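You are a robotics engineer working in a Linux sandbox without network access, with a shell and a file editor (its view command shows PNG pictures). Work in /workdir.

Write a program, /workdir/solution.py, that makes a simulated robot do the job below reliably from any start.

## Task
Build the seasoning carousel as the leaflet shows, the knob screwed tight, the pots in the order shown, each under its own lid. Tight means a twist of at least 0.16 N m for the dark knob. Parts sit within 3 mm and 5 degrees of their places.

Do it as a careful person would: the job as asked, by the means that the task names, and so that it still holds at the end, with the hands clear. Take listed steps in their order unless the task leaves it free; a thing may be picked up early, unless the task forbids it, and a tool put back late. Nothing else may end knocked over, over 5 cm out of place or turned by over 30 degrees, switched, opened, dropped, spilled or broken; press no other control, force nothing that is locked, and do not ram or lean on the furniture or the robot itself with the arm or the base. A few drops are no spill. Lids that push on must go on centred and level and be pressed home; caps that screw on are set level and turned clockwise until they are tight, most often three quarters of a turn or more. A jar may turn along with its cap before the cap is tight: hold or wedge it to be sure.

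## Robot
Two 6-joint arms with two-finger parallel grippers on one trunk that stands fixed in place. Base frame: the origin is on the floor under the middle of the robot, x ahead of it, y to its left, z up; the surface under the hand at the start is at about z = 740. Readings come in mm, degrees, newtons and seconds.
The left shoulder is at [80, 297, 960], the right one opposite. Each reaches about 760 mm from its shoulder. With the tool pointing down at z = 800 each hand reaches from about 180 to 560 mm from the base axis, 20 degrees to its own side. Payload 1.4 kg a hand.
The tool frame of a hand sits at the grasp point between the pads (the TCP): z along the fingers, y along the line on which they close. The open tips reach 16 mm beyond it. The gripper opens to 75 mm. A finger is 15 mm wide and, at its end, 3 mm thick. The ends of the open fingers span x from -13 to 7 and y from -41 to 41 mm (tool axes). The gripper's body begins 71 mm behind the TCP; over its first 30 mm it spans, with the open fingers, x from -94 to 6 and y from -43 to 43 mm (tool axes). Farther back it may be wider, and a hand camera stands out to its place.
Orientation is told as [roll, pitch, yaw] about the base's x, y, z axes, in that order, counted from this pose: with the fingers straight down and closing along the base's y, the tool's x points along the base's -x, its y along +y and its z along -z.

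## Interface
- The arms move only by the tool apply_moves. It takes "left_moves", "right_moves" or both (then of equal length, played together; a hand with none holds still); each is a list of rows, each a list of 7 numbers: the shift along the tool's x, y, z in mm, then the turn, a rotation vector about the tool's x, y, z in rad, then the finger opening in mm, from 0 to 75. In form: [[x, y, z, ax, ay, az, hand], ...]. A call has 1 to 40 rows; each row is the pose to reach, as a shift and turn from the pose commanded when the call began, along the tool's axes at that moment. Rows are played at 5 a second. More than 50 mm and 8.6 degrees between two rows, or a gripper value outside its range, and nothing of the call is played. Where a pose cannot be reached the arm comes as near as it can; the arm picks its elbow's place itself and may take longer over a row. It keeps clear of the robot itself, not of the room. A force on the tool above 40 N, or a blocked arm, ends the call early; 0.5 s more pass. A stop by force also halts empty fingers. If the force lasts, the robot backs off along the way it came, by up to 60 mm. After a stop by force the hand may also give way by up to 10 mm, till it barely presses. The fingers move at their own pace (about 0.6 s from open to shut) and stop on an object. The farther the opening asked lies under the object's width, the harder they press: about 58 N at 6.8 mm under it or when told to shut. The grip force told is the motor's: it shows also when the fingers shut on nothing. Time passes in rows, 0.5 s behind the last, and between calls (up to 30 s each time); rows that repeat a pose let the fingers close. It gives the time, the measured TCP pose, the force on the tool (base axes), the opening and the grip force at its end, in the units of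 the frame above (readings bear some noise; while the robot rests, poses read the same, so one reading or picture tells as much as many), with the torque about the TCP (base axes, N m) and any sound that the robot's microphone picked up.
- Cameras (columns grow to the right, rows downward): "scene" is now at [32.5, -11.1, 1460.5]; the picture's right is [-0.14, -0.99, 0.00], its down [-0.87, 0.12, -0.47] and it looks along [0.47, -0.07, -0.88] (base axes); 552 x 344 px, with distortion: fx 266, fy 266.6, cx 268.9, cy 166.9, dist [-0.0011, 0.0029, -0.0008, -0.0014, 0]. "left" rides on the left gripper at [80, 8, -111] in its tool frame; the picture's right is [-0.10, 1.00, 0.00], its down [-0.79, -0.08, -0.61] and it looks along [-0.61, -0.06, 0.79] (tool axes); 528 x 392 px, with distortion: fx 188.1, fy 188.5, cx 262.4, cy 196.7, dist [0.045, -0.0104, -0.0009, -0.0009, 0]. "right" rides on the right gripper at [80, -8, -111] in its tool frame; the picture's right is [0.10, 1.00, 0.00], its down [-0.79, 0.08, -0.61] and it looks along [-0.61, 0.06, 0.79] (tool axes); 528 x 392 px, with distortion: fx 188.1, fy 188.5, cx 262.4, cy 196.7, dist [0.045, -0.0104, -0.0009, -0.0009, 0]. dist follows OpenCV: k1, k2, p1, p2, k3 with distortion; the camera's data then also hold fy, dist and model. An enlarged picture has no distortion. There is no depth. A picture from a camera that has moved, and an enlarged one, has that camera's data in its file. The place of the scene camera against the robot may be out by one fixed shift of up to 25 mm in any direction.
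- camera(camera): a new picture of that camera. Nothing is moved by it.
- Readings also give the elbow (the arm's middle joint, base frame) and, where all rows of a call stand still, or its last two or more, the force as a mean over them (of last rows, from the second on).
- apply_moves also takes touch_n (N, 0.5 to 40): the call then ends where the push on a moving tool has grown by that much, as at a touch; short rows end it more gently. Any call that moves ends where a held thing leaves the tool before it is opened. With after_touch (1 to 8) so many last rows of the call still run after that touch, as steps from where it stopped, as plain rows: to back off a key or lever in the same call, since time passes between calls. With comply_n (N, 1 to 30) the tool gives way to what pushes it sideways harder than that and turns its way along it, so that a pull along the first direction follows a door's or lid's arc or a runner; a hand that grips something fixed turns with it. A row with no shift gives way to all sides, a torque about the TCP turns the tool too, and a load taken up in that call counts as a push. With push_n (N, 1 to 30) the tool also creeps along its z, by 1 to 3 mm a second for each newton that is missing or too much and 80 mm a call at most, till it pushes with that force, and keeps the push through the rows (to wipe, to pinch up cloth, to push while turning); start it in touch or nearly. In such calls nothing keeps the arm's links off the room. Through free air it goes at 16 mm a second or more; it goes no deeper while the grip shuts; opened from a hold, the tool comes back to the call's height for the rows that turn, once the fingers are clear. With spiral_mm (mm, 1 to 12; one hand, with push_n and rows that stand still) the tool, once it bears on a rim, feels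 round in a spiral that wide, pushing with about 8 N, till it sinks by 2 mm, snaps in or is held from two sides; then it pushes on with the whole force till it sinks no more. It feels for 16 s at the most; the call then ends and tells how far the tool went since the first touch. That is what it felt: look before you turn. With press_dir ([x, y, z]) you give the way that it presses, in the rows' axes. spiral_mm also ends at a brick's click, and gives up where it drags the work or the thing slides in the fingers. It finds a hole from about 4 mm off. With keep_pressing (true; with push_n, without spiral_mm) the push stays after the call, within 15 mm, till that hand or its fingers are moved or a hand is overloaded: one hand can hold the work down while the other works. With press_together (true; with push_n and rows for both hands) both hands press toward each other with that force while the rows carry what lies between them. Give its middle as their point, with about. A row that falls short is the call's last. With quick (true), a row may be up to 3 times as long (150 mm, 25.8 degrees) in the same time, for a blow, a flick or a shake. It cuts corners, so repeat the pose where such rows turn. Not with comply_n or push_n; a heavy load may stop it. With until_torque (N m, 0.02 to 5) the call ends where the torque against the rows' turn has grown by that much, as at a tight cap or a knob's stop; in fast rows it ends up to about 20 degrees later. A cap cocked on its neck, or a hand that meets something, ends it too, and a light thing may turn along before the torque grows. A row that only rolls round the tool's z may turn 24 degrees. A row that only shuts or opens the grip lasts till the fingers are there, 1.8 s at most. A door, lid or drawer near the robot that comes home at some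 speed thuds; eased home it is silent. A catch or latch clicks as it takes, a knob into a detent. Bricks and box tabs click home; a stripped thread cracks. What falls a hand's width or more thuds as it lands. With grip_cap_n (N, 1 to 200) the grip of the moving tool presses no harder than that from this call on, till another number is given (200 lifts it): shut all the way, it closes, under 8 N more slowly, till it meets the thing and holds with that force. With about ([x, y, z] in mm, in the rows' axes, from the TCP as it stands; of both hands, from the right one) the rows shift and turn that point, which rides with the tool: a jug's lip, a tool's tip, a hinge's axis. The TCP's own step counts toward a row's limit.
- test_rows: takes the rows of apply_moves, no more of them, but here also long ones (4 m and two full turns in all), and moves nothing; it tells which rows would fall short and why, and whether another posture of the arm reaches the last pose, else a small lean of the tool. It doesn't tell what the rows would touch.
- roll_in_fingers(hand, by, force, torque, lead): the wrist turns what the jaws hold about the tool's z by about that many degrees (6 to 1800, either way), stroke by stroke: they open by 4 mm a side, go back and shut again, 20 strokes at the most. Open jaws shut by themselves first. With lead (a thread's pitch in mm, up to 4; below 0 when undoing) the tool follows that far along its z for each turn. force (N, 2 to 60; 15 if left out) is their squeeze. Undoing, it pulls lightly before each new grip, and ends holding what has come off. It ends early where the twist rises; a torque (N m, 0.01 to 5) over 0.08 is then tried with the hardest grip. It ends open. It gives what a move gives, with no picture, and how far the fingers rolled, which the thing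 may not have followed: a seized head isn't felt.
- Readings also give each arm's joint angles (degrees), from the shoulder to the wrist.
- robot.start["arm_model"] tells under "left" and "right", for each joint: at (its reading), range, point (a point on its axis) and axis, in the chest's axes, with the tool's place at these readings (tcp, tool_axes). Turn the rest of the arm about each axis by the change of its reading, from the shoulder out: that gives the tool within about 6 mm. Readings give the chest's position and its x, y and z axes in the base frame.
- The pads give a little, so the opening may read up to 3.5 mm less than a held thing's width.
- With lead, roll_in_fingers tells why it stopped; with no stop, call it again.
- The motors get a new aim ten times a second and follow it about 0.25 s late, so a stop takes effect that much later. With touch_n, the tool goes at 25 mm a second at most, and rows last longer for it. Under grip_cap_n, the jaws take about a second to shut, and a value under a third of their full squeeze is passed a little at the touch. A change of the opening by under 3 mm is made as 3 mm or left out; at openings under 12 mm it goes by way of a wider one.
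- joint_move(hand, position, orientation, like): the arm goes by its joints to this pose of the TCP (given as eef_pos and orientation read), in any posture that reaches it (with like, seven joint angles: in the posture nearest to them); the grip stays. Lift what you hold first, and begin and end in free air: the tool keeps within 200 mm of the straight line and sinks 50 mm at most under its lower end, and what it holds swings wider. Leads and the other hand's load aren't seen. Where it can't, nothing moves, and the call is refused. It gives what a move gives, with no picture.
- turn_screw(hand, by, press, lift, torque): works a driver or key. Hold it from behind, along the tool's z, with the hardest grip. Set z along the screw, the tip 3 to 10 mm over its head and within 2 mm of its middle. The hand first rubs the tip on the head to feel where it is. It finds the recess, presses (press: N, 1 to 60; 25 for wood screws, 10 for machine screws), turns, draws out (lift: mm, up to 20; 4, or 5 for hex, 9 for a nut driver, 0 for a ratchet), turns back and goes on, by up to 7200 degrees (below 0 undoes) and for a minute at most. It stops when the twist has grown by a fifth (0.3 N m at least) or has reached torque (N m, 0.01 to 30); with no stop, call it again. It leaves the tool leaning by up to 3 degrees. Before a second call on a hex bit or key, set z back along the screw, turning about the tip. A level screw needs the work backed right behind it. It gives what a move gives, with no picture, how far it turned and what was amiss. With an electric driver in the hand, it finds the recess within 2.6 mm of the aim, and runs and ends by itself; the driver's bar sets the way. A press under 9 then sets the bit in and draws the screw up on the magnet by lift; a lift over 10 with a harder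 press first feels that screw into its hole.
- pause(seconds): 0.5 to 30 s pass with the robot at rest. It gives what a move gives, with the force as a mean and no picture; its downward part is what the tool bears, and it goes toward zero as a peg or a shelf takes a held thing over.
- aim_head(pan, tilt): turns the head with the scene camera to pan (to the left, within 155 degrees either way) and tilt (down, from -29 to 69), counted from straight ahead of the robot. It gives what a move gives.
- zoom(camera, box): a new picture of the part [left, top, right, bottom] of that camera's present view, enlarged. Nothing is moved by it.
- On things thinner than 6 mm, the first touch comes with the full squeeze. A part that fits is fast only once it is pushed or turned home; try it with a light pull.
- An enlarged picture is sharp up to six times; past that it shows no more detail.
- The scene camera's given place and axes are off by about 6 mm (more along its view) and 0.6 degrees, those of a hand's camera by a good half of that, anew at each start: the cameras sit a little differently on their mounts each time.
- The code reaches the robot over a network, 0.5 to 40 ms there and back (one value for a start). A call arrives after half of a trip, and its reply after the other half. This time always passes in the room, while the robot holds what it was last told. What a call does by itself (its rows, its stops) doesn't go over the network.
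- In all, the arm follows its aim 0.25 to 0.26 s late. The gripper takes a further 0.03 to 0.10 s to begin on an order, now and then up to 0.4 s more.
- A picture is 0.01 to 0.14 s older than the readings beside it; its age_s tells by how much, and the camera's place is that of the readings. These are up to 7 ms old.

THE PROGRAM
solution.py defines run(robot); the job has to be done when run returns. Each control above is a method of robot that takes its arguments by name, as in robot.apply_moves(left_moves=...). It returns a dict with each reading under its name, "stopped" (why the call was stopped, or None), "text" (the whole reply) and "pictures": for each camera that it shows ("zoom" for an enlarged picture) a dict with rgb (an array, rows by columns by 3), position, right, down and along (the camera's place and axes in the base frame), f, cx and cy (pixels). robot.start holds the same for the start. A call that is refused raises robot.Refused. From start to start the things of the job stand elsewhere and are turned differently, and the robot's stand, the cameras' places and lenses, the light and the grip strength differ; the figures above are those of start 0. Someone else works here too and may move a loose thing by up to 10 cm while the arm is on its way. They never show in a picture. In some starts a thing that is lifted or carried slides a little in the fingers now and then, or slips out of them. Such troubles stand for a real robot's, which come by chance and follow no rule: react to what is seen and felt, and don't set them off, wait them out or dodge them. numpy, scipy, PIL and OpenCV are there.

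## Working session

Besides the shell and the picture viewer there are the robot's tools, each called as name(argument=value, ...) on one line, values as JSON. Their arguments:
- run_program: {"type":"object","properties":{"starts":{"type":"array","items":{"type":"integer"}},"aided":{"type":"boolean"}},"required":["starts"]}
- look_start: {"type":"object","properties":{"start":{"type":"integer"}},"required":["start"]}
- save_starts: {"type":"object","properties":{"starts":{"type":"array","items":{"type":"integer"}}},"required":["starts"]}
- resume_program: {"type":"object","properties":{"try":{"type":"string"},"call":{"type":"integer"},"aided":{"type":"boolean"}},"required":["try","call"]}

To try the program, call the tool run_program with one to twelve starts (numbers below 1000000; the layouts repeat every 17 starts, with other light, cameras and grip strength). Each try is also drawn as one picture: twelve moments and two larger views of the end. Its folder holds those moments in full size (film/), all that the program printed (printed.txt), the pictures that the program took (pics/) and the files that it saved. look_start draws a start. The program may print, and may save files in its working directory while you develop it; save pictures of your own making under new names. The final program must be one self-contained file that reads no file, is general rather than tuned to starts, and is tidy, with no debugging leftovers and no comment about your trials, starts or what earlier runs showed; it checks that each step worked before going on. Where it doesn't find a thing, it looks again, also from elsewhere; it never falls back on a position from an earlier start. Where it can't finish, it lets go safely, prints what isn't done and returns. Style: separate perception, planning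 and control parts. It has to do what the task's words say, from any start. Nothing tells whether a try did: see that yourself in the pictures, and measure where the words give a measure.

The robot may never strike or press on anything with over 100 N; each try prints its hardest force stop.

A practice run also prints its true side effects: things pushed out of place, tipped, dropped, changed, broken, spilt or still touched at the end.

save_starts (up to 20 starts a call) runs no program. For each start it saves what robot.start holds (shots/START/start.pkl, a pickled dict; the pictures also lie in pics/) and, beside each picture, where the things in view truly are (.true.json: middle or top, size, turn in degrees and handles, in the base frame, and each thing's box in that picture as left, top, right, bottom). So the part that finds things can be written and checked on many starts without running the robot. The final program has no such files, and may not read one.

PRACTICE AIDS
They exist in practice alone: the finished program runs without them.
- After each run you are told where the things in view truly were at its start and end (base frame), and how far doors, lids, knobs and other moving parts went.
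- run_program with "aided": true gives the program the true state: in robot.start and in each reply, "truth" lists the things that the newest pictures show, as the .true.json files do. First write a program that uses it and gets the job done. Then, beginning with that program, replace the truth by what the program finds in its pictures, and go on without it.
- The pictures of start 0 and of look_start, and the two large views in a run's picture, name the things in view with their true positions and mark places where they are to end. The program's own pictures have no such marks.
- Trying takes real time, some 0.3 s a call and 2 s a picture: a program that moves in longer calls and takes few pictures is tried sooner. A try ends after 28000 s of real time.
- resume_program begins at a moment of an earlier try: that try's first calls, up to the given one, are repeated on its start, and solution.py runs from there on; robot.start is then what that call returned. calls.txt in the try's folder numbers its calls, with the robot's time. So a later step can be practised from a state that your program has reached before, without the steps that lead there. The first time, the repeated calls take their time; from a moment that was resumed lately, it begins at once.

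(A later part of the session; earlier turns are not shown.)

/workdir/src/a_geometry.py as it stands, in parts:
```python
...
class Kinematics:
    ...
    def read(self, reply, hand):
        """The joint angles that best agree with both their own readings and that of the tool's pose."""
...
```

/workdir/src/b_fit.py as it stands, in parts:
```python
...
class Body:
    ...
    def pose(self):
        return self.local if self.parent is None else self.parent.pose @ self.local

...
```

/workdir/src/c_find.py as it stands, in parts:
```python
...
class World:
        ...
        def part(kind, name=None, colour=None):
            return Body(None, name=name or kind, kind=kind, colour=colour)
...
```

```bash
cd /workdir && cat src/e_plan.py src/f_control.py
```

```text
# =====================================================================================
# Planning: which hand takes a part, how it holds it, and by which way it goes
# =====================================================================================

# width between the pads; height of the fingertips over the part's foot, as a rule and for a hand that leans far out;
# height over its seat at which it enters; how far off its middle may be there; and its mass in kg
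Handling = collections.namedtuple("Handling", "width tip high entry tolerance mass")
HANDLING = {
    "bush": Handling(20.0, 33.0, 43.0, 73.0, 1.0, 0.12),
    "cage": Handling(32.0, 9.5, 12.0, 48.0, 0.8, 0.11),
    "ball": Handling(20.0, 2.0, 4.5, 12.0, 1.5, 0.03),
    "platter": Handling(42.0, 12.0, 17.0, 33.0, 0.8, 0.35),
    "knob": Handling(29.0, 12.0, 21.0, 11.0, 0.8, 0.04),
    "pot": Handling(45.0, 22.0, 31.0, 6.5, 0.9, 0.06),
    "lid": Handling(15.0, 14.0, 18.0, 6.5, 1.0, 0.02),
}
PLATFORM = (182.0, 470.0, 853.0)  # the front, half width and top of the space that the robot's own body takes
PAD_MIDDLE = np.array([0.0, 0.0, 9.0])
FINGER_ROOM = 9.0
DIP, DIP_SHORT = 9 * DEG, 2.5  # a lid goes in with its far edge dipped, and a little short of the pot's far wall
AZIMUTHS = np.arange(-180, 180, 10) * DEG
LEANS = np.arange(-12, 70, 3) * DEG

# A hand, the tool's axes with which it picks the part and those with which it sets it down, and where.
Move = collections.namedtuple("Move", "cost arm part pick put seat")


def grasp_poses(kind, position, axes):
    """Tool poses with given axes (any array of them) that pinch a part standing at a position.

    A hand that leans far out pinches higher and with the ends of its pads, to keep its camera off the table.
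    """
    sine, cosine, handling = -axes[..., 2, 0], -axes[..., 2, 2], HANDLING[kind]
    far = np.clip((np.arcsin(sine) - 42 * DEG) / (12 * DEG), 0, 1)
    pinched, along = 8 - 2.5 * far, 1.5 * sine + 1.5 * far
    depth = np.minimum(16 - (pinched - (7 - along) * np.abs(sine)) / cosine, 13)
    height = handling.tip + far * (handling.high - handling.tip) + pinched
    tools = np.tile(np.eye(4), axes.shape[:-2] + (1, 1))
    tools[..., :3, :3] = axes
    tools[..., :3, 3] = (position + UP * height[..., None] - axes[..., 0] * along[..., None]
                         - axes[..., 2] * depth[..., None])
    return tools


def placing_pose(part, seat, axes):
    """The tool pose, with axes near the given ones, at which a held part stands level on a seat."""
    tool, shape = pose(axes=axes), part.shape
    if not shape.sphere:
        tool = turned(tool, np.cross((tool @ part.local)[:3, 2], UP), np.zeros(3))
    if part.kind == "platter" and seat.parent:
        tool = turned(tool, UP * wrap(yaw_of(seat.pose) - yaw_of(tool @ part.local), shape.period), np.zeros(3))
    return shifted(tool, seat.position + UP * shape.sphere - apply(tool @ part.local, UP * shape.sphere))


def dips(seat):
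    return seat.kind == "lid" and seat.parent is not None


def entering_pose(part, seat, axes):
    """The placing pose as a part begins to go in."""
    tool = placing_pose(part, seat, axes)
    if dips(seat):
        jaws = tool[:3, 1]
        tool = shifted(turned(tool, DIP * jaws, seat.position), DIP_SHORT * np.cross(UP, jaws) + 3 * UP)
    return tool


@functools.lru_cache(maxsize=None)
def hand_cloud(hand, opening, spacing):
    """Points all over the hand, along the tool's axes."""
    pieces = hand_pieces(hand, opening)
    points = np.vstack([np.linspace(a, b, int(np.linalg.norm(a - b) / spacing) + 2)
                        for piece in pieces for a, b in itertools.combinations(piece, 2)])
    return np.vstack(pieces + [points[np.unique(np.round(points / spacing), axis=0, return_index=True)[1]]])


def clearance(hand, opening, tools, things):
    """For each tool pose, the room round the hand as a share of the room that it should have."""
    cloud = hand_cloud(hand, opening, 9.0)
    wanted = np.clip(5 + 0.07 * (16 - cloud[:, 2]), 5, 12)
    points = cloud @ tools[:, :3, :3].transpose(0, 2, 1) + tools[:, None, :3, 3]
    points[..., 2] += 5 * (cloud[:, 2] > 0)
    which, index = np.nonzero(points[..., 2] < TABLE + 115)
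    points = points[which, index]
    room = points[:, 2] - TABLE
    for body in things:
        place, reach = body.pose, max(body.shape.radius, body.shape.height) + 15
        near = np.flatnonzero((np.abs(points[:, 0] - place[0, 3]) < reach) & (np.abs(points[:, 1] - place[1, 3]) < reach))
        if len(near):
            room[near] = np.minimum(room[near], body.shape.distance(apply(inverse(place), points[near])))
    result = np.ones(len(tools))
    np.minimum.at(result, which, room / wanted[index])
    return result


def platform_lift(arm, cloud, joints, margin):
    """How far the hand must rise, at each of some postures, to keep a margin from the robot's own platform."""
    tools = arm.kinematics.forward(joints)
    x, y, z = np.moveaxis(cloud @ tools[:, :3, :3].transpose(0, 2, 1) + tools[:, None, :3, 3], -1, 0)
    over = (x < PLATFORM[0] + margin) & (np.abs(y) < PLATFORM[1] + margin)
    return np.maximum((PLATFORM[2] + margin - z) * over, 0).max(axis=1, initial=0)


def pose_costs(arm, kind, tools, things, rise):
    """How awkward each tool pose is, with a straight rise above it; infinite where it can't be had."""
    joints, slack = arm.model.joints(tools)
    above = tools.copy()
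    above[..., 2, 3] += rise
    slack = np.minimum(slack, arm.model.joints(above)[1] + 3 * DEG)
    able = slack > 3 * DEG
    opening, room = HANDLING[kind].width + 2 * FINGER_ROOM, np.zeros(able.shape)
    near = able & (tools[..., 0, 3] < PLATFORM[0] + 220)
    cramped = np.zeros(able.shape)
    for margin in (4, 10, 18):
        cramped[near] += platform_lift(arm, hand_cloud(arm.hand, opening, 14.0), joints[near], margin) > 0
    able &= cramped < 3
    room[able] = clearance(arm.hand, opening, tools[able], things)
    lean = np.arcsin(-tools[..., 2, 0])
    costs = (4 * np.maximum(1 - slack / (25 * DEG), 0) ** 2 + 12 * (1 - room) ** 2 + cramped ** 2
             + ((lean - 15 * DEG) / (45 * DEG)) ** 2 + 0.3 * (joints[..., 5] / (90 * DEG)) ** 2)
    return np.where(able & (room > 0.15), costs, np.inf)


class Planner:
    """Chooses among hands, grasps and stops on the way, for the things as they stand now."""

    AXES = np.array([[leaning(azimuth, lean) for lean in LEANS] for azimuth in AZIMUTHS])
    RELAY = 3.0

    def __init__(self, arms, things):
        self.arms, self.things, self.tables = arms, things, {}

    def _costs(self, arm, part, spot):
        """The tool's axes and their costs, by azimuth and lean, for holding a part where it is or on a seat."""
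        if (arm, spot) not in self.tables:
            axes, things, rise = self.AXES, self.things, 50.0
            if spot is not part:
                things = [body for body in things if body is not part] + [spot]
                rise += entry_height(spot)
                if part.kind == "platter":
                    axes = rotation(UP * (yaw_of(spot.pose) - yaw_of(part.pose))) @ axes
            tools = grasp_poses(part.kind, spot.position + UP * release_height(part.kind, spot), axes)
            costs = pose_costs(arm, part.kind, tools, things, rise)
            if spot is not part and dips(spot):
                steps = round(DIP / (LEANS[1] - LEANS[0]))
                costs = np.maximum(costs, np.pad(costs, ((0, 0), (steps, 0)), constant_values=np.inf)[:, :-steps])
            self.tables[arm, spot] = axes, costs
        return self.tables[arm, spot]

    def _direct(self, arm, part, start, seat):
        (pick_axes, pick), (put_axes, put) = self._costs(arm, part, start), self._costs(arm, part, seat)
        if part.shape.sphere:
            a, b = (np.unravel_index(costs.argmin(), costs.shape) for costs in (pick, put))
            return Move(pick[a] + put[b], arm, part, pick_axes[a], put_axes[b], seat)
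        total = pick[:, None] + put[None]
        if part.kind == "platter" and seat.parent and start.parent is None:
            total[np.abs(wrap(AZIMUTHS[:, None] - AZIMUTHS, part.shape.period)) > DEG] = np.inf
        a, b, lean = np.unravel_index(total.argmin(), total.shape)
        return Move(total[a, b, lean], arm, part, pick_axes[a, lean], put_axes[b, lean], seat)

    def _best(self, part, start, seat):
        return min((self._direct(arm, part, start, seat) for arm in self.arms), key=lambda move: move.cost)

    def free_spots(self, part, near, count):
        """Roomy places on the table for a part, near a point and apart from one another."""
        spots = np.stack(np.meshgrid(np.arange(230 + part.shape.radius, 700, 15), np.arange(-450, 451, 15), [TABLE]),
                         axis=-1).reshape(-1, 3)
        room = np.min([np.linalg.norm(spots[:, :2] - body.position[:2], axis=1) - body.shape.radius
                       for body in self.things if body is not part], axis=0) - part.shape.radius
        costs = np.where(room > 15, np.linalg.norm(spots - near, axis=1) + 3 * np.maximum(55 - room, 0), np.inf)
        chosen = []
        while len(chosen) < count and np.isfinite(costs.min()):
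            spot = spots[costs.argmin()]
            chosen.append(Body(upright(spot, yaw_of(part.pose)), kind=part.kind))
            costs[np.linalg.norm(spots - spot, axis=1) < 60] = np.inf
        return chosen

    def next_move(self, parts, seats):
        """The best move that brings one of some like parts to one of some seats, or else nearer to it."""
        best = min((self._best(part, part, seat) for part in parts for seat in seats), key=lambda move: move.cost)
        if best.cost > self.RELAY:
            part = min(parts, key=lambda body: min(self._costs(arm, body, body)[1].min() for arm in self.arms))
            for spot in self.free_spots(part, np.array([380.0, 0.0, TABLE]), 5):
                first = self._best(part, part, spot)
                cost = first.cost + min(self._best(part, spot, seat).cost for seat in seats) + self.RELAY
                if cost < best.cost:
                    best = first._replace(cost=cost)
        return best if np.isfinite(best.cost) else None

    def set_aside(self, move):
        """The move that sets a held part down on the table instead, with the grip that the hand has."""
        arm, part, moves = move.arm, move.part, []
        lean = np.abs(np.sin(LEANS) + move.put[2, 0]).argmin()
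        for spot in self.free_spots(part, np.array([450.0, 200.0 * arm.side, TABLE]), 12):
            axes, costs = (table[:, lean] for table in self._costs(arm, part, spot))
            moves.append(move._replace(cost=costs.min(), put=axes[costs.argmin()], seat=spot))
        return min(moves, key=lambda option: option.cost, default=move)

    def stroke(self, part):
        """The best hand for turning a part clockwise where it stands, and the tool's axes along one stroke."""
        options = []
        for arm, count in itertools.product(self.arms, range(4, 15)):
            axes, costs = self._costs(arm, part, part)
            worst = np.max([np.roll(costs, k, axis=0) for k in range(count + 1)], axis=0)
            first, lean = np.unravel_index(worst.argmin(), worst.shape)
            sweep = [rotation(-UP * angle) @ axes[first, lean] for angle in np.arange(10 * count + 1, step=5) * DEG]
            options.append((worst.min() + 15 / count, arm, np.array(sweep)))
        cost, arm, sweep = min(options, key=lambda option: option[0])
        return (arm, sweep) if np.isfinite(cost) else None


def entry_height(seat):
    """How far over a seat its part first meets the rim or the spindle that guides it."""
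    return HANDLING[seat.kind].entry if seat.parent else 0.0


def release_height(kind, seat):
    """How far over its seat a part is let go: the fingers can't follow a ball into the cage."""
    return 11.5 if kind == "ball" and seat.parent is not None and seat.parent.kind == "cage" else 0.0


def route(arm, goal, things, side=15.0, over=18.0, floor=34.0):
    """Tool poses from the hand's present one to a goal: up, across just clear of all things, and down.

    The floor keeps the hand over small things that may have been moved since they were last seen.
    """
    start, hub = arm.tool.pose, arm.kinematics.points[0]
    shares = np.linspace(0, 1, int(np.linalg.norm(goal[:3, 3] - start[:3, 3]) / 12) + 10)
    places = start[:3, 3] + shares[:, None] * (goal[:3, 3] - start[:3, 3])
    rays = places[:, :2] - hub[:2]
    radii, bearings = np.linalg.norm(rays, axis=1), np.arctan2(rays[:, 1], rays[:, 0])
    places[:, :2] = hub[:2] + unit(rays) * np.maximum(radii, np.interp(shares, (0, 1), np.minimum(radii[[0, -1]], 300)))[:, None]
    ends = [upright((0, 0, 0), -bearings[k]) @ pose(axes=end[:3, :3]) for k, end in ((0, start), (-1, goal))]
    tools = np.array([upright(place, bearing) @ blend(*ends, share) for place, bearing, share in zip(places, bearings, shares)])
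    cloud = hand_cloud(arm.hand, 10 * np.ceil(max(arm.opening, arm.grip) / 10), 25.0)
    if arm.held:
        radius = arm.held.shape.radius
        disc = np.vstack([ring(r, int(r / 3) + 6) for r in np.arange(radius, 0, -18)])
        cloud = np.vstack([cloud, apply(arm.held.local, np.c_[disc, np.zeros(len(disc))])])
    points = (cloud @ tools[:, :3, :3].transpose(0, 2, 1) + tools[:, None, :3, 3]).reshape(-1, 3)
    ground = np.full(len(points), TABLE + floor)
    for body in things:
        if body is not arm.held:
            ground = np.maximum(ground, body.summit(points, side))
    heights = places[:, 2] + np.maximum((ground + over - points[:, 2]).reshape(len(tools), -1).max(axis=1),
                                        platform_lift(arm, cloud, arm.model.joints(tools)[0], 15))
    along = np.r_[0, np.cumsum(np.linalg.norm(np.diff(places[:, :2], axis=0), axis=1) + 1.0)]
    heights = (heights[None] - 1.2 * np.abs(along[:, None] - along)).max(axis=1)
    tools[:, 2, 3] = np.minimum(np.maximum.accumulate(heights), np.maximum.accumulate(heights[::-1])[::-1])
    return np.vstack([straight(start, tools[0]), tools, straight(tools[-1], goal)])


def straight(start, goal):
    count = int(np.linalg.norm(goal[:3, 3] - start[:3, 3]) / 8) + 2
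    return np.array([blend(start, goal, share) for share in np.linspace(0, 1, count)])


# =====================================================================================
# Control: the arms and the head
# =====================================================================================

class Trouble(Exception):
    """A step didn't go as planned."""


class DeadEnd(Trouble):
    """Trying again wouldn't help."""


class Friction:
    """How far each joint's command must lead its reading: a bias, and a dead band on either side of it.

    Both depend on the weight that the joint bears; what is left over is learnt from move to move.
    """

    STIFFNESS = np.array([80, 80, 80, 10, 10, 10])
    BIAS = np.radians([0, -0.18, -0.04, 0, 0, 0])
    BAND, BAND_BY_WEIGHT = np.radians([[0.22, 0.2, 0.3, 0.45, 0.48, 0.36], [0, 0.078, 0.04, 0.15, 0, 0]])
    SCATTER, TOOL_SCATTER = np.radians([0.06, 0.12, 0.12, 0.18, 0.12, 0.12]), 0.9

    def __init__(self, model):
        self.model, self.state = model, np.c_[self.BIAS, np.zeros(6)]
        self.covariance = np.tile(np.diag(np.radians([0.2, 0.1]) ** 2), (6, 1, 1))

    def lead(self, joints, sides):
        bias = self.state[:, 0] - self.model.torques(joints, 0) / self.STIFFNESS
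        return bias + sides * (self.state[:, 1] + self.BAND + self.BAND_BY_WEIGHT * np.abs(self.model.torques(joints)))

    def sides(self, joints, lead):
        """Where in its dead band each joint rests, from -1 to 1."""
        middle = self.lead(joints, 0)
        return np.clip((lead - middle) / (self.lead(joints, 1) - middle), -1, 1)

    def doubt(self, bias, band=0.0):
        self.covariance += np.diag([bias ** 2, band ** 2])

    def learn(self, joints, lead, sides, moved):
        surprise = np.clip(lead - self.lead(joints, sides), -0.6 * DEG, 0.6 * DEG)
        by_shift = np.linalg.pinv(self.model.kinematics.jacobian(joints))[:, :3]
        scatter = self.SCATTER ** 2 + ((self.TOOL_SCATTER * by_shift) ** 2).sum(axis=1)
        for k in np.flatnonzero(moved):
            row = np.array([1.0, sides[k]])
            gain = self.covariance[k] @ row / (row @ self.covariance[k] @ row + scatter[k])
            self.state[k] += gain * surprise[k]
            self.covariance[k] -= np.outer(gain, row @ self.covariance[k])
        self.state[:, 1] = np.maximum(self.state[:, 1], -0.4 * self.BAND)


class Arm:
    """One arm: keeps track of its commanded pose, and makes up for its joints' friction."""

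    STILL, RATE, ROW_TIME = 0.05 * DEG, 55 * DEG, 0.2
    SUBSETS = np.array(list(itertools.product((0.0, 1.0), repeat=6)))

    def __init__(self, robot, hand):
        start = robot.start
        self.robot, self.hand, self.side = robot, hand, 1 if hand == "left" else -1
        chest = pose(start["chest position"], np.transpose(start["chest axes"]))
        self.kinematics = Kinematics(start["arm_model"][hand], chest)
        self.model = ArmModel(self.kinematics)
        self.friction = Friction(self.model)
        self.command = read_pose(start, hand)
        self.told_mount = inverse(self.command) @ camera_pose(start["pictures"][hand])
        self.sighted, self.sightings = start, 1
        self.tool = Body(self.command)
        self.camera = Body(self.told_mount, self.tool)
        self.grip, self.held, self.parked = 75.0, None, False
        self.park_pose = pose([100, 526 * self.side, 1000], leaning(80 * DEG * self.side, 0))
        self._take(start)

    def _take(self, reply):
        self.reply, self.opening = reply, reply[f"{self.hand}_grip_width"]
        self._locate(self.kinematics.read(reply, self.hand))

    def _locate(self, joints):
        self.joints = joints
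        self.model.arrive(self.joints)
        self.tool.local = self.model.tool(self.joints)

    @property
    def lead(self):
        return self.kinematics.solve(self.command) - self.joints

    @property
    def sides(self):
        return self.friction.sides(self.joints, self.lead)

    @property
    def holds(self):
        return self.held is not None and self.opening > HANDLING[self.held.kind].width - 5.5

    def resting(self, share=0.0):
        """The command at which the joints stay where they are, with only a share of their present push."""
        return self.kinematics.forward(self.joints + self.friction.lead(self.joints, share * self.sides))

    def set_command(self, told):
        """Goes by the joints, with the elbow up, to a pose as the robot reads it."""
        like = np.array(self.reply[f"{self.hand}_joint angles"])
        like[self.kinematics.used] = self.kinematics.solve(told) / DEG
        self._take(self.robot.joint_move(hand=self.hand, position=told[:3, 3].tolist(),
                                         orientation=orientation_of(told), like=like.tolist()))
        self.command = told

    def rest(self):
        self._take(self.robot.pause(seconds=0.7))

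    def play(self, poses, **options):
        """Plays commanded poses as rows; tells why the robot stopped them, if it did."""
        rows, before = [], self.command
        for target in poses:
            step = twist_between(before, target)
            count = int(max(np.linalg.norm(step[:3]) / 48, np.linalg.norm(step[3:]) / (8.2 * DEG))) + 1
            rows += [blend(before, target, (k + 1) / count) for k in range(count)]
            before = target
        for first in range(0, len(rows), 40):
            moves = [[*twist_between(self.command, row).tolist(), self.grip] for row in rows[first:first + 40]]
            self._take(self.robot.apply_moves(**{f"{self.hand}_moves": moves}, **options))
            self.command = rows[first + len(moves) - 1]
            stopped = self.reply["stopped"]
            if stopped:
                note("stopped", stopped, self.reply["text"][:300])  # dbg
                self.command = read_pose(self.reply, self.hand)
                self.set_command(self.resting())
                return stopped
        return None

    def _commands(self, path, speed):
        """Commanded poses that take the joints along a path with a soft start and end, and the joints' last ways."""
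        path = np.vstack([self.joints, path])
        path[1:, 2] = np.maximum(path[1:, 2], self.kinematics.straight + self.kinematics.LEAST_BEND)
        tools = self.kinematics.forward(path)
        shifts = np.linalg.norm(np.diff(tools[:, :3, 3], axis=0), axis=1)
        turns = np.linalg.norm(np.diff(tools[:, :3, :3], axis=0), axis=(1, 2)) / np.sqrt(2)
        times = np.maximum(np.maximum(shifts, turns * 300) / speed, np.abs(np.diff(path, axis=0)).max(axis=1) / self.RATE)
        along = np.r_[0, np.cumsum(times / self.ROW_TIME + 1e-9)]
        rows = np.arange(1, int(along[-1] + 2.7) + 1)
        pace = np.cumsum(np.minimum(np.minimum(rows, rows[::-1]) / 3, 1))
        steps = np.stack([np.interp(pace / pace[-1] * along[-1], along, column) for column in path.T], axis=1)
        sides, anchor, ways = self.sides, self.joints, []
        idle = np.ptp(path, axis=0) < self.STILL
        for joints in steps:
            moving = (np.abs(joints - anchor) > 0.2 * self.STILL) & ~idle
            sides, anchor = np.where(moving, np.sign(joints - anchor), sides), np.where(moving, joints, anchor)
            ways.append(sides)
        commands = np.where(idle, self.joints + self.lead, steps + self.friction.lead(steps, np.array(ways)))
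        commands = np.clip(commands, *(self.kinematics.limits + (0.3 * DEG, -0.3 * DEG)).T)
        return self.kinematics.forward(np.vstack([commands, commands[-1:]])), sides, idle

    def follow(self, path, speed, free=True):
        """Takes the joints along a path at a speed in mm/s; in free air, learns their friction from it."""
        before, self.parked = self.joints, False
        was = self.kinematics.solve(self.command)  # dbg
        poses, sides, idle = self._commands(path, speed)
        stopped = self.play(poses)
        if stopped:
            raise Trouble(f"the {self.hand} arm was stopped ({stopped})")
        travel = min(np.linalg.norm(self.joints - before), 1)
        self.friction.doubt((0.03 + 0.15 * travel) * DEG, (0.005 + 0.04 * travel) * DEG)
        if free:
            self.friction.learn(self.joints, self.lead, sides, ~idle)
        record(self.hand, self.held and self.held.kind, free, before, was, self.kinematics.solve(poses), np.atleast_2d(path)[-1], self.joints, sides, idle, self.model.torques(self.joints))  # dbg
        note("follow", self.hand, len(poses), "miss", (np.atleast_2d(path)[-1] - self.joints) / DEG, "sides", sides, "lead", self.lead / DEG, "F", self.reply[self.hand + "_force"], level=2)  # dbg

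    def travel(self, tools, speed=None, free=True):
        self.follow(self.model.joints(tools)[0], speed or (150 if self.held else 210), free)

    def slide(self, goal, speed=60, free=True):
        self.travel(straight(self.tool.pose, goal), speed, free)

    def park(self, things):
        if not self.parked:
            self.travel(route(self, self.park_pose, things, 25, 30))
            self.parked = True

    def twist(self, point):
        """The torque, in N m, with which the hand turns clockwise about the plumb line through a point."""
        lever = (self.tool.position - point) / 1000
        return (self.reply[f"{self.hand}_torque"] + np.cross(lever, self.reply[f"{self.hand}_force"]))[2]

    def aim(self, goal, point):
        """A short move toward a pose, by those joints that bring a point of the tool most surely to its place."""
        effect = self.kinematics.jacobian(self.joints, point) / np.c_[[0.5, 0.5, 1.5, 0.6 * DEG, 0.6 * DEG, 2 * DEG]]
        wanted, sides = self.model.joints(goal)[0] - self.joints, self.sides
        steps = np.linalg.pinv(effect * self.SUBSETS[:, None, :], 1e-4) @ (effect @ wanted)
        scatter = np.radians(0.06 + 0.07 * np.abs(np.sign(steps) - sides)) * self.SUBSETS
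        costs = (((wanted - steps) @ effect.T) ** 2).sum(axis=1) + (scatter ** 2 @ (effect ** 2).sum(axis=0))
        steps = steps[np.where(np.abs(steps - wanted).max(axis=1) < 3 * DEG, costs, np.inf).argmin()]
        if np.abs(steps).max() > self.STILL:
            self.follow(self.joints + steps, 60)

    def offset(self, goal, point):
        """How far a point of the tool is from where it would be at a pose."""
        return apply(self.tool.pose, point) - apply(goal, point)

    def settle(self, goal, point, tolerance, tries=3):
        for _ in range(tries):
            if np.linalg.norm(self.offset(goal, point) * (1, 1, 0.6)) < tolerance:
                break
            self.aim(goal, point)

    def set_grip(self, opening, relax=False, **options):
        """Moves the fingers; with relax, the arm first stops pressing on what it touches."""
        if relax:
            self.play([self.resting(0.6)])
        self.grip = float(np.clip(opening, 0, 75))
        self.play([self.command] * 2, **options)

    def hold(self, part):
        self.held, self.model.load = part, HANDLING[part.kind].mass if part else 0.0
        self.friction.doubt(0.1 * DEG)

    def cover(self, view, margin):
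        """Marks the arm's pixels in a view."""
        pieces = hand_pieces(self.hand, self.opening)
        own = view.camera is self.camera
        for piece in pieces[:-2] if own else pieces:
            view.cover(apply(self.tool.pose, piece), margin)
        joints = self.model.skeleton(self.joints)
        for k in () if own else range(1, 5):
            view.cover(joints[k:k + 2], 50 + margin)

    def view(self, box=None):
        """A picture of the hand's camera, or of a part of its field."""
        if box is None:
            picture = self.robot.camera(camera=self.hand)["pictures"][self.hand]
        else:
            picture = self.robot.zoom(camera=self.hand, box=box)["pictures"]["zoom"]
        if self.sighted is not self.reply:
            self.sighted, self.sightings = self.reply, self.sightings + 1
            mount = inverse(self.kinematics.forward(self.joints)) @ camera_pose(picture)
            self.told_mount = blend(self.told_mount, mount, 1 / self.sightings)
        self._locate(self.kinematics.solve(camera_pose(picture) @ inverse(self.told_mount)))
        return View(picture, self.camera)


class Head:
    """The scene camera."""

    FOCAL = 1000.0
    STRIPS = ((0.31, 1.08), (-0.03, 0.95), (-0.37, 0.54))

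    def __init__(self, robot, pan, tilt):
        self.robot = robot
        robot.aim_head(pan=pan, tilt=tilt)
        picture = robot.camera(camera="scene")["pictures"]["scene"]
        self.camera = Body(camera_pose(picture))
        self.whole = View(picture, self.camera)

    def _zoom(self, middle, focal):
        size = np.array([self.whole.width, self.whole.height], float)
        half = size / 2 * min(self.whole.focal[0] / focal, 1)
        middle = np.clip(middle, half, size - half)
        return self.robot.zoom(camera="scene", box=np.r_[middle - half, middle + half].tolist())["pictures"]["zoom"]

    def panorama(self):
        """The table and the leaflet, put together from enlarged pictures."""
        focal, (cx, cy) = self.whole.focal[0], self.whole.centre
        width, tiles = self.whole.width * focal / self.FOCAL, []
        for down, half in self.STRIPS:
            left, right = max(cx - half * focal, 0), min(cx + half * focal, self.whole.width)
            for column in np.linspace(left + width / 2, right - width / 2, int(np.ceil((right - left) / width))):
                tiles.append(self._zoom((column, cy + down * focal), self.FOCAL))
        return View(stitch(tiles), self.camera)

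    def close_up(self, point, radius):
        distance = np.linalg.norm(point - self.camera.position)
        focal = min(0.5 * self.whole.height * distance / radius, 6 * self.whole.focal[0])
        return View(self._zoom(self.whole.pixels(point), focal), self.camera)
```

```bash
cd /workdir && cat src/d_model.py && cat dev/hooks.py && cat build.py
```

```text
class ArmModel:
    """Where a hand truly is for given joint readings, learnt from what its camera sees.

    A Kalman filter over the joints' offsets, gains and sag under weight, the place of the
    arm's foot, a fixed error of the tool, and a last bit that holds near one posture only.
    """

    OFFSET, GAIN, SAG, FOOT, TOOL, NEAR = (slice(k, k + 6) for k in range(0, 36, 6))
    SPREAD = np.r_[[3 * DEG] * 6, [0.01] * 6, np.array([0, 0.2, 0.2, 0.5, 0.5, 0.5]) * DEG,
                   [12.0] * 3, [1 * DEG] * 3, [1.0] * 3, [0.4 * DEG] * 3, [0.8] * 3, [0.12 * DEG] * 3]
    MIDDLE = np.radians([15, 30, 85, 45, 90, 0])
    YAW_PLAY = 0.15 * DEG

    def __init__(self, kinematics):
        self.kinematics = kinematics
        self.state, self.covariance = np.zeros(36), np.diag(self.SPREAD ** 2)
        self.last, self.load, self.looks = self.MIDDLE, 0.0, 0

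    def torques(self, joints, own=1.0):
        """The weight's torque about each joint in N m, from the load and rough masses of the arm's own links."""
        points, axes = self.kinematics.skeleton(joints)
        tool = self.kinematics.forward(joints)
        shoulder, elbow, pitch, swing = (points[..., k, :] for k in (1, 2, 3, 4))
        torques = np.zeros(joints.shape)
        for centre, mass, joint in (((shoulder + elbow) / 2, 1.4 * own, 1), ((elbow + pitch) / 2, own, 2),
                                    (pitch, 0.45 * own, 2), (swing, 0.4 * own, 3),
                                    (tool[..., :3, :] @ (-44, 0, -90, 1), 0.7 * own, 5), (tool[..., :3, 3], self.load, 5)):
            about = (axes * np.cross(centre[..., None, :] - points, -UP)).sum(axis=-1)
            torques[..., :joint + 1] += mass * 9.81e-3 * about[..., :joint + 1]
        return torques

    def _bend(self, joints):
        state = self.state
        return state[self.OFFSET] + state[self.GAIN] * (joints - self.MIDDLE) + state[self.SAG] * self.torques(joints)

    def _ends(self):
        hub = pose(self.kinematics.points[0])
        return (nudged(hub, self.state[self.FOOT]) @ inverse(hub),
                nudged(np.eye(4), self.state[self.TOOL] + self.state[self.NEAR]))

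    def tool(self, joints):
        foot, tip = self._ends()
        return foot @ self.kinematics.forward(joints + self._bend(joints)) @ tip

    def skeleton(self, joints):
        return apply(self._ends()[0], self.kinematics.skeleton(joints + self._bend(joints))[0])

    def joints(self, tool):
        """The readings at which the hand truly has a pose, and how far they are from any end of travel."""
        foot, tip = self._ends()
        true = self.kinematics.solve(inverse(foot) @ tool @ inverse(tip))
        joints = true - self._bend(true - self._bend(true - self.state[self.OFFSET]))
        return joints, np.minimum(self.kinematics.slack(joints), self.kinematics.slack(true) + 2 * DEG)

    def _sensitivity(self, joints):
        """How the tool moves, along its own axes, with each of the filter's values."""
        true = joints + self._bend(joints)
        tool = self.kinematics.forward(true)
        own = np.kron(np.eye(2), tool[:3, :3].T)
        by_joint = own @ self.kinematics.jacobian(true)
        by_foot = own @ np.block([[np.eye(3), np.cross(np.eye(3), tool[:3, 3] - self.kinematics.points[0]).T],
                                  [np.zeros((3, 3)), np.eye(3)]])
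        return np.hstack([by_joint, by_joint * (joints - self.MIDDLE), by_joint * self.torques(joints), by_foot,
                          np.eye(6), np.eye(6)])

    def _fade(self, joints):
        """The filter after a move from the last look's posture, which leaves less of what held there."""
        keep = np.ones(36)
        keep[self.NEAR] = 0.9 * np.exp(-np.linalg.norm(joints - self.last) / 0.4)
        covariance = self.covariance * np.outer(keep, keep) + np.diag((1 - keep ** 2) * self.SPREAD ** 2)
        if abs(joints[0] - self.last[0]) > 0.05 * DEG:
            play = self._sensitivity(joints)[:, 0] * self.YAW_PLAY
            covariance[self.NEAR, self.NEAR] += np.outer(play, play)
        return self.state * keep, covariance

    def spread(self, joints):
        """The covariance of the tool's pose at a posture."""
        sensitivity = self._sensitivity(joints)
        return sensitivity @ self._fade(joints)[1] @ sensitivity.T

    def loosen(self):
        """Allows for a hand that is much farther from its expected place than it should be."""
        self.covariance[self.NEAR, self.NEAR] += np.diag(np.square([5.0] * 3 + [1.2 * DEG] * 3))

    def arrive(self, joints):
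        self.state, self.covariance = self._fade(joints)
        self.last = joints

    def learn(self, joints, tool, spread):
        """Takes over the tool's pose and its covariance, as fitted with this model's own as the prior."""
        sensitivity = self._sensitivity(joints)
        before = sensitivity @ self.covariance @ sensitivity.T
        gain = self.covariance @ sensitivity.T @ np.linalg.inv(before)
        for _ in range(3):
            self.state = self.state + gain @ twist_between(self.tool(joints), tool)
        self.covariance = self.covariance - gain @ (before - spread) @ gain.T
        self.looks += 1


def calibrate_mount(view, tool, opening):
    """Sets a hand camera's place against its own fingers; tells whether their edges were found."""
    fingers = [Body(pose((0, side * opening / 2, 0)), tool) for side in (-1, 1)]
    for side, finger in zip((-1, 1), fingers):
        finger.shape = Shape(lines=FINGER_EDGES * [1, side, 1])
    points, directions = (np.vstack(part) for part in zip(*(visible_outline(view, f, []) for f in fingers)))
    eye, across = view.camera.pose, np.arange(-9, 9.1, 0.75)
    shifts = np.array(list(itertools.product(across, across, np.arange(-15, 15.1, 3))))
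    motions = np.tile(np.eye(4), (len(shifts), 1, 1))
    motions[:, :3, 3] = -shifts @ eye[:3, :3].T
    before = view.camera.local
    view.camera.local = before @ pose(shifts[edge_scores(view, points, directions, motions).argmax()])
    found = Fit([view], fingers, {view.camera: [4, 4, 6] + [0.2 * DEG] * 3}, []).agreement() > 0.65
    if not found:
        view.camera.local = before
    return found


def search_turn(view, bodies, span):
    """The turn about the camera, by up to a span, that best lays the bodies' edges on the picture's."""
    points, directions = (np.vstack(part) for part in zip(*(visible_outline(view, body, [], 8.0) for body in bodies)))
    if len(points) < 30:
        return np.eye(4)
    some = np.linspace(0, len(points) - 1, 200).astype(int)
    eye, best = view.camera.pose, np.zeros(3)
    for reach, steps in ((span, np.array([0.8, 0.8, 2.0]) * DEG), (1.2 * DEG, np.array([0.3, 0.3, 0.6]) * DEG)):
        turns = best + np.array(list(itertools.product(*(np.arange(-reach, reach + 1e-6, step) for step in steps))))
        motions = np.array([eye @ pose(axes=rotation(turn)) @ inverse(eye) for turn in turns])
        k = edge_scores(view, points[some], directions[some], motions).argmax()
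        best = turns[k]
    return inverse(motions[k])


def search_motions(view, body, things, motions, sizes):
    """Moves a body, with all that it carries, by a motion that fits the picture clearly better than those of size 1."""
    riders = [other for other in things if body in other.lineage()]
    points, directions = (np.vstack(part) for part in zip(*(visible_outline(view, one, things) for one in riders)))
    if len(points) > 12:
        scores = edge_scores(view, points, directions, motions) - 0.02 * np.sqrt(sizes)
        if scores.max() > scores[sizes <= 1].max() + 0.05:
            note("searched", body.name, "%.2f %.2f" % (scores.max(), scores[sizes <= 1].max()), "%.1f" % sizes[scores.argmax()])  # dbg
            body.local = body.local @ inverse(body.pose) @ motions[scores.argmax()] @ body.pose


def search_spin(view, body, things):
    """Finds how far the cage or the platter has spun on the bush."""
    turns = np.linspace(-0.5, 0.5, 61) * body.shape.period
    motions = np.array([turned(np.eye(4), UP * turn, body.position) for turn in turns])
    search_motions(view, body, things, motions, np.abs(turns) / (3 * DEG))


def search_slide(view, part, things):
    """Finds how far a held part has slid between the pads."""
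    steps = np.arange(-11.0, 12.0)
    shifts = np.array(list(itertools.product(steps, [0.0], steps))) @ part.parent.pose[:3, :3].T
    search_motions(view, part, things, np.array([pose(shift) for shift in shifts]), np.linalg.norm(shifts, axis=1) / 2.5)


# ---- dev hooks
import pickle, time, base64, zlib, traceback, io
np.set_printoptions(precision=2, suppress=True, linewidth=250)
class DEV: robot=None; n=0; log=None; stop=None; saved=None; calls=0; pics=0
class Counting:
    def __init__(s, robot): s._r=robot; s.start=robot.start; s.Refused=robot.Refused; s.t=robot.start.get('time_s',0)
    def __getattr__(s, n):
        f=getattr(s._r,n)
        def g(**k):
            r=f(**k); DEV.calls+=1; DEV.pics+=len(r.get('pictures') or {}); s.t=r.get('time_s',s.t); return r
        return g
def note(*a, level=1):
    line='%4d %6.1f '%(DEV.calls,DEV.robot.t)+' '.join(str(x) for x in a)
    DEV.log.write(('#  ' if level>1 else '')+line+'\n'); DEV.log.flush()
def record(*a):
    with open('moves.pkl','ab') as f: pickle.dump(a,f)
def describe(R): return '%d/%d'%(round(np.arctan2(R[0,1],R[1,1])/-DEG),round(np.arcsin(-R[2,0])/DEG))
def show(v, bodies, name):
    scale=1.0 if name=='survey' else 1.5
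    im=(255*(v.image/255.)**.7).astype(np.uint8)[...,::-1].copy()
    im[v.covered>0,0]=np.minimum(im[v.covered>0,0].astype(int)+40,255)
    im=cv2.resize(im,None,fx=scale,fy=scale,interpolation=cv2.INTER_CUBIC)
    for b in bodies:
        P,_=visible_outline(v,b,bodies,4)
        for x,y in v.pixels(P): cv2.circle(im,(int(((x+.5)*scale-.5)*16),int(((y+.5)*scale-.5)*16)),13,(255,0,255),-1,cv2.LINE_AA,4)
    tag='%04d%s'%(DEV.calls,'' if v.camera.parent else 's')
    cv2.putText(im,tag,(5,18),0,.6,(0,255,255),2)
    cv2.imwrite('o_%s.jpg'%tag,im,[cv2.IMWRITE_JPEG_QUALITY,88])
CLASSES={}
class P(pickle.Pickler):
    def persistent_id(s,o):
        if o is DEV.robot: return 'robot'
        if isinstance(o,type) and globals().get(o.__name__) is o: return 'class:'+o.__name__
        if isinstance(o,Shape):
            for k,v in SHAPES.items():
                if v is o: return 'shape:'+k
    def reducer_override(s,o):
        if isinstance(o,View):
            d=dict(o.__dict__);d['image']=d['image'].astype(np.uint8) if s.images and d['image'] is not None else None;d['_edges']=None
            if not s.images: d['covered']=None
            return (type(o).__new__ if False else object.__new__,(type(o),),d)
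        return NotImplemented
class U(pickle.Unpickler):
    def persistent_load(s,p): return DEV.robot if p=='robot' else SHAPES[p[6:]] if p.startswith('shape:') else globals()[p[6:]]
def pack(o,images=False):
    f=io.BytesIO();p=P(f,4);p.images=images;p.dump(o);return zlib.compress(f.getvalue(),1)
def unpack(b): return U(io.BytesIO(zlib.decompress(b))).load()
def strip(job):
    for a in job.arms: a.reply={k:v for k,v in a.reply.items() if k not in('pictures','truth')}
def dump(job,arm,views,loose):
    strip(job);open('d_%04d.bin'%DEV.calls,'wb').write(pack((job,arm,views,loose),True))
def checkpoint(job):
    strip(job);open('c_%04d.bin'%DEV.calls,'wb').write(pack((job,DEV.calls)));note('checkpoint',level=2)
    if DEV.stop and DEV.stop(job): raise SystemExit
_run=run
def run(robot):
    DEV.robot=Counting(robot);DEV.log=open('log.txt','w');t=time.process_time()
    try:
        if DEV.saved:
            job,DEV.calls=unpack(base64.b64decode(DEV.saved));DEV.job=job;job.build()
        else: _run(DEV.robot)
    except SystemExit: pass
    except Exception:
        note(traceback.format_exc());print(traceback.format_exc()[-400:])
    print('calls',DEV.calls,'pics',DEV.pics,'cpu %.0f'%(time.process_time()-t))
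"""build.py [final] [stop=EXPR] [from=runs/X/c_NNNN.bin] [extra=file]"""
import sys,glob,base64
src=''.join(open(f).read() for f in sorted(glob.glob('/workdir/src/*.py')))
a=dict((x.split('=',1)+[1])[:2] for x in sys.argv[1:])
if 'final' in a: src=''.join(l for l in src.splitlines(True) if not l.rstrip().endswith('# dbg'))
else:
    src+=open('/workdir/dev/hooks.py').read()
    if 'stop' in a: src+='DEV.stop=lambda job: %s\n'%a['stop']
    if 'from' in a: src+='DEV.saved=%r\n'%base64.b64encode(open(a['from'],'rb').read())
    if 'extra' in a: src+=open(a['extra']).read()
compile(src,'solution.py','exec');open('/workdir/solution.py','w').write(src);print(len(src.splitlines()),'lines')
```

```bash
cd /workdir && cat dev/ed.py && python - <<'E'
import re
f='src/d_model.py';s=open(f).read()
old='''    """Finds how far a held part has slid between the pads."""
    steps = np.arange(-11.0, 12.0)
    shifts = np.array(list(itertools.product(steps, [0.0], steps))) @ part.parent.pose[:3, :3].T
'''
new='''    """Finds how far a held part has slid down between the pads."""
    steps = np.arange(-14.0, 15.0)
    shifts = np.array(list(itertools.product(steps, [0.0], steps))) @ part.parent.pose[:3, :3].T
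    shifts = shifts[np.linalg.norm(shifts[:, :2], axis=1) < 3 - 0.4 * shifts[:, 2]]
'''
assert old in s;open(f,'w').write(s.replace(old,new))
E
echo 'Job.SETBACKS=4' > dev/few.py; python build.py extra=dev/few.py; cat dev/sum.py
```

```text
def sub(f,a,b,n=1):
    f='/workdir/src/'+f if '/' not in f else f
    s=open(f).read(); assert s.count(a)>=1,(f,a); open(f,'w').write(s.replace(a,b) if n==0 else s.replace(a,b,n))
def cut(f,a,b,new):
    f='/workdir/src/'+f
    s=open(f).read(); i=s.index(a); j=s.index(b,i) if b else len(s); open(f,'w').write(s[:i]+new+s[j:])
2149 lines
import sys,glob,re
for d in sorted(sum([glob.glob('/workdir/runs/%s*'%a) for a in sys.argv[1:]],[])):
    try: L=[l.rstrip() for l in open(d+'/log.txt') if not l.startswith('#')]
    except FileNotFoundError: continue
    print('==',d.split('/')[-1],L[-1][:11] if L else '',open(d+'/printed.txt').read().strip().replace('\n',' | ')[-200:])
    part=None;tries=0
    for l in L:
        t=l[12:]
        if t.startswith('MOVE'):
            part=' '.join(t.split(' cost')[0].split()[1:]);tries=0
            if float(t.split('cost ')[1].split()[0])>4: print('  ',l[:130])
        m=re.match(r'lower to (\S+): (\S+)',t)
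        if m and float(m[2])>max(float(m[1]),0)+4: print('  ',l[:100],part)
        if t.startswith(('TROUBLE','stopped','Traceback')): print('  ',l[:150],'<',part)
        if t.startswith('survey') and "'" in t.split('{')[0]: print('  ',l[:150].split('{')[0])
        if t.startswith('knob z'): print('  ',l,[x.split()[5] for x in L if x[12:].startswith('stroke')][-3:],len([x for x in L if x[12:].startswith('stroke')]))
```

run_program(starts=[40,41,42,43])

```text
start 40: the program ran to its end; ended at 1169 s after 748 calls; force stops 0; side effects: none; picture: runs/023_start40/film.png
truly, at the start (base frame, mm): brass bush middle [347.0, -181.0, 766.0], turned 19.0 degrees; ball cage middle [674.0, -15.0, 752.0], turned -96.0 degrees; steel ball middle [733.0, 113.0, 750.0], turned 116.0 degrees; steel ball middle [450.0, -79.0, 750.0], turned 95.0 degrees; steel ball middle [559.0, 111.0, 750.0], turned -56.0 degrees; steel ball middle [313.0, 34.0, 750.0], turned 12.0 degrees; steel ball middle [561.0, 36.0, 750.0], turned 28.0 degrees; steel ball middle [518.0, 215.0, 750.0], turned 62.0 degrees; steel ball middle [570.0, 159.0, 750.0], turned 9.0 degrees; steel ball middle [534.0, -49.0, 750.0], turned -152.0 degrees; gold platter middle [687.0, -334.0, 756.0], turned -90.0 degrees; red pot middle [244.0, -589.0, 761.0], turned -101.0 degrees; red lid middle [485.0, -660.0, 754.0], turned 2.0 degrees; green pot middle [307.0, -105.0, 761.0], turned 6.0 degrees; green lid middle [352.0, -279.0, 754.0], turned 37.0 degrees; blue pot middle [273.0, -469.0, 761.0], turned -163.0 degrees
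truly, at the end (base frame, mm): ball cage middle [505.0, -199.0, 768.0], turned -104.0 degrees; steel ball middle [535.0, -249.0, 762.0], turned 18.0 degrees; steel ball middle [475.0, -149.0, 762.0], turned 83.0 degrees; steel ball middle [449.0, -185.0, 762.0], turned 10.0 degrees; gold platter middle [505.0, -199.0, 788.0], turned -87.0 degrees; red pot middle [554.0, -244.0, 799.0], turned -53.0 degrees; red lid middle [554.0, -244.0, 827.0], turned 49.0 degrees; green pot middle [551.0, -150.0, 799.0], turned -31.0 degrees; green lid middle [551.0, -150.0, 827.0], turned 33.0 degrees; blue pot middle [458.0, -155.0, 799.0], turned -94.0 degrees; blue lid middle [458.0, -155.0, 827.0], turned -163.0 degrees; yellow pot middle [461.0, -247.0, 799.0], turned 105.0 degrees; yellow lid middle [461.0, -247.0, 827.0], turned -128.0 degrees; dark knob middle [505.0, -200.0, 824.0], turned 55.0 degrees
The carousel is built.
calls 748 pics 233 cpu 147

start 41: the program ran to its end; ended at 1051 s after 597 calls; force stops 0; side effects: none; picture: runs/023_start41/film.png
truly, at the start (base frame, mm): brass bush middle [272.0, -105.0, 766.0], turned 92.0 degrees; ball cage middle [699.0, 86.0, 752.0], turned 174.0 degrees; steel ball middle [610.0, 205.0, 750.0], turned -132.0 degrees; steel ball middle [481.0, 216.0, 750.0], turned -163.0 degrees; steel ball middle [646.0, -255.0, 750.0], turned -178.0 degrees; steel ball middle [305.0, 173.0, 750.0], turned 164.0 degrees; steel ball middle [303.0, 32.0, 750.0], turned 149.0 degrees; steel ball middle [403.0, -65.0, 750.0], turned 153.0 degrees; steel ball middle [353.0, 235.0, 750.0], turned 60.0 degrees; steel ball middle [332.0, 81.0, 750.0], turned -8.0 degrees; gold platter middle [639.0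, -432.0, 756.0], turned 172.0 degrees; red pot middle [550.0, -615.0, 761.0], turned 52.0 degrees; red lid middle [638.0, -58.0, 754.0], turned -36.0 degrees; green pot middle [319.0, -169.0, 761.0], turned 36.0 degrees; green lid middle [733.0, -142.0, 754.0], turned -71.0 degrees; blue pot middle [382.0, -338.0, 761.0], turned -54.0 degrees
truly, at the end (base frame, mm): brass bush middle [505.0, -200.0, 778.0], turned 41.0 degrees; ball cage middle [504.0, -199.0, 768.0], turned 142.0 degrees; steel ball middle [469.0, -245.0, 762.0], turned -155.0 degrees; steel ball middle [458.0, -164.0, 762.0], turned -177.0 degrees; steel ball middle [511.0, -257.0, 762.0], turned 103.0 degrees; steel ball middle [497.0, -142.0, 762.0], turned 117.0 degrees; steel ball middle [562.0, -193.0, 762.0], turned 129.0 degrees; steel ball middle [539.0, -153.0, 762.0], turned 22.0 degrees; steel ball middle [446.0, -206.0, 762.0], turned -43.0 degrees; gold platter middle [504.0, -200.0, 788.0], turned 180.0 degrees; red pot middle [550.0, -615.0, 761.0], turned 52.0 degrees; red lid middle [638.0, -58.0, 754.0], turned -36.0 degrees; green pot middle [319.0, -169.0, 761.0], turned 36.0 degrees; green lid middle [733.0, -142.0, 754.0], turned -71.0 degrees; blue pot middle [382.0, -338.0, 761.0], turned -54.0 degrees; blue lid middle [463.0, -421.0, 754.0], turned 27.0 degrees
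Gave up: the right arm was stopped (stopped in row 16 (right hand): the held thing left the tool; the commanded pose is now the measured one). Not done: green pot, red pot, blue pot, yellow pot, green lid, red lid, blue lid, yellow lid, tightening the knob.
calls 597 pics 192 cpu 132

start 42: the program ran to its end; ended at 1110 s after 719 calls; force stops 0; side effects: none; picture: runs/023_start42/film.png
truly, at the start (base frame, mm): brass bush middle [714.0, 249.0, 766.0], turned 15.0 degrees; ball cage middle [694.0, 115.0, 752.0], turned -78.0 degrees; steel ball middle [266.0, 287.0, 750.0], turned 165.0 degrees; steel ball middle [558.0, 172.0, 750.0], turned 61.0 degrees; steel ball middle [354.0, 54.0, 750.0], turned -172.0 degrees; steel ball middle [359.0, -126.0, 750.0], turned 163.0 degrees; steel ball middle [538.0, 342.0, 750.0], turned -125.0 degrees; steel ball middle [612.0, 295.0, 750.0], turned 159.0 degrees; steel ball middle [442.0, 286.0, 756.0], turned 104.0 degrees; steel ball middle [542.0, 289.0, 750.0], turned 46.0 degrees; gold platter middle [685.0, -150.0, 756.0], turned -90.0 degrees; red pot middle [529.0, -237.0, 761.0], turned -89.0 degrees; red lid middle [494.0, -312.0, 754.0], turned 96.0 degrees; green pot middle [463.0, -147.0, 761.0], turned 162.0 degrees; green lid middle [488.0, -440.0, 754.0], turned -160.0 degrees; blue pot middle [213.0, -127.0, 761.0], turned -65.0 degrees
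truly, at the end (base frame, mm): gold platter middle [506.0, 0.0, 788.0], turned -91.0 degrees; red pot middle [553.0, -46.0, 799.0], turned -58.0 degrees; red lid middle [552.0, -46.0, 827.0], turned 124.0 degrees; green pot middle [554.0, 47.0, 799.0], turned 173.0 degrees; green lid middle [554.0, 48.0, 827.0], turned -99.0 degrees; blue pot middle [460.0, 48.0, 799.0], turned 163.0 degrees; blue lid middle [460.0, 48.0, 827.0], turned 14.0 degrees; yellow pot middle [459.0, -46.0, 799.0], turned -170.0 degrees; yellow lid middle [459.0, -45.0, 827.0], turned -8.0 degrees; dark knob middle [505.0, 0.0, 824.0], turned 105.0 degrees
The carousel is built.
calls 719 pics 225 cpu 150

start 43: the program ran to its end; ended at 1152 s after 775 calls; force stops 0; side effects: none; picture: runs/023_start43/film.png
truly, at the start (base frame, mm): brass bush middle [286.0, 371.0, 766.0], turned 30.0 degrees; ball cage middle [647.0, 159.0, 752.0], turned -87.0 degrees; steel ball middle [543.0, 387.0, 750.0], turned -3.0 degrees; steel ball middle [534.0, 163.0, 750.0], turned 148.0 degrees; steel ball middle [641.0, 328.0, 750.0], turned 87.0 degrees; steel ball middle [356.0, -59.0, 750.0], turned 164.0 degrees; steel ball middle [555.0, 316.0, 750.0], turned 117.0 degrees; steel ball middle [328.0, 303.0, 750.0], turned -172.0 degrees; steel ball middle [442.0, 141.0, 750.0], turned 156.0 degrees; steel ball middle [361.0, 74.0, 750.0], turned 34.0 degrees; gold platter middle [685.0, -150.0, 756.0], turned -90.0 degrees; red pot middle [547.0, -358.0, 761.0], turned 176.0 degrees; red lid middle [299.0, -202.0, 754.0], turned 81.0 degrees; green pot middle [690.0, 26.0, 761.0], turned -63.0 degrees; green lid middle [582.0, -506.0, 754.0], turned -92.0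 degrees; blue pot middle [262.0, -304.0, 761.0], turned -70.0 degrees
truly, at the end (base frame, mm): brass bush middle [505.0, 0.0, 778.0], turned -72.0 degrees; gold platter middle [505.0, 0.0, 788.0], turned -96.0 degrees; red pot middle [547.0, -51.0, 799.0], turned -140.0 degrees; red lid middle [546.0, -51.0, 827.0], turned 38.0 degrees; green pot middle [557.0, 42.0, 799.0], turned -68.0 degrees; green lid middle [558.0, 42.0, 827.0], turned -44.0 degrees; blue pot middle [464.0, 52.0, 799.0], turned -115.0 degrees; blue lid middle [464.0, 52.0, 827.0], turned -27.0 degrees; yellow pot middle [454.0, -41.0, 799.0], turned 98.0 degrees; yellow lid middle [455.0, -40.0, 827.0], turned 122.0 degrees; dark knob middle [505.0, 0.0, 824.0], turned 79.0 degrees
The carousel is built.
calls 775 pics 246 cpu 149
```

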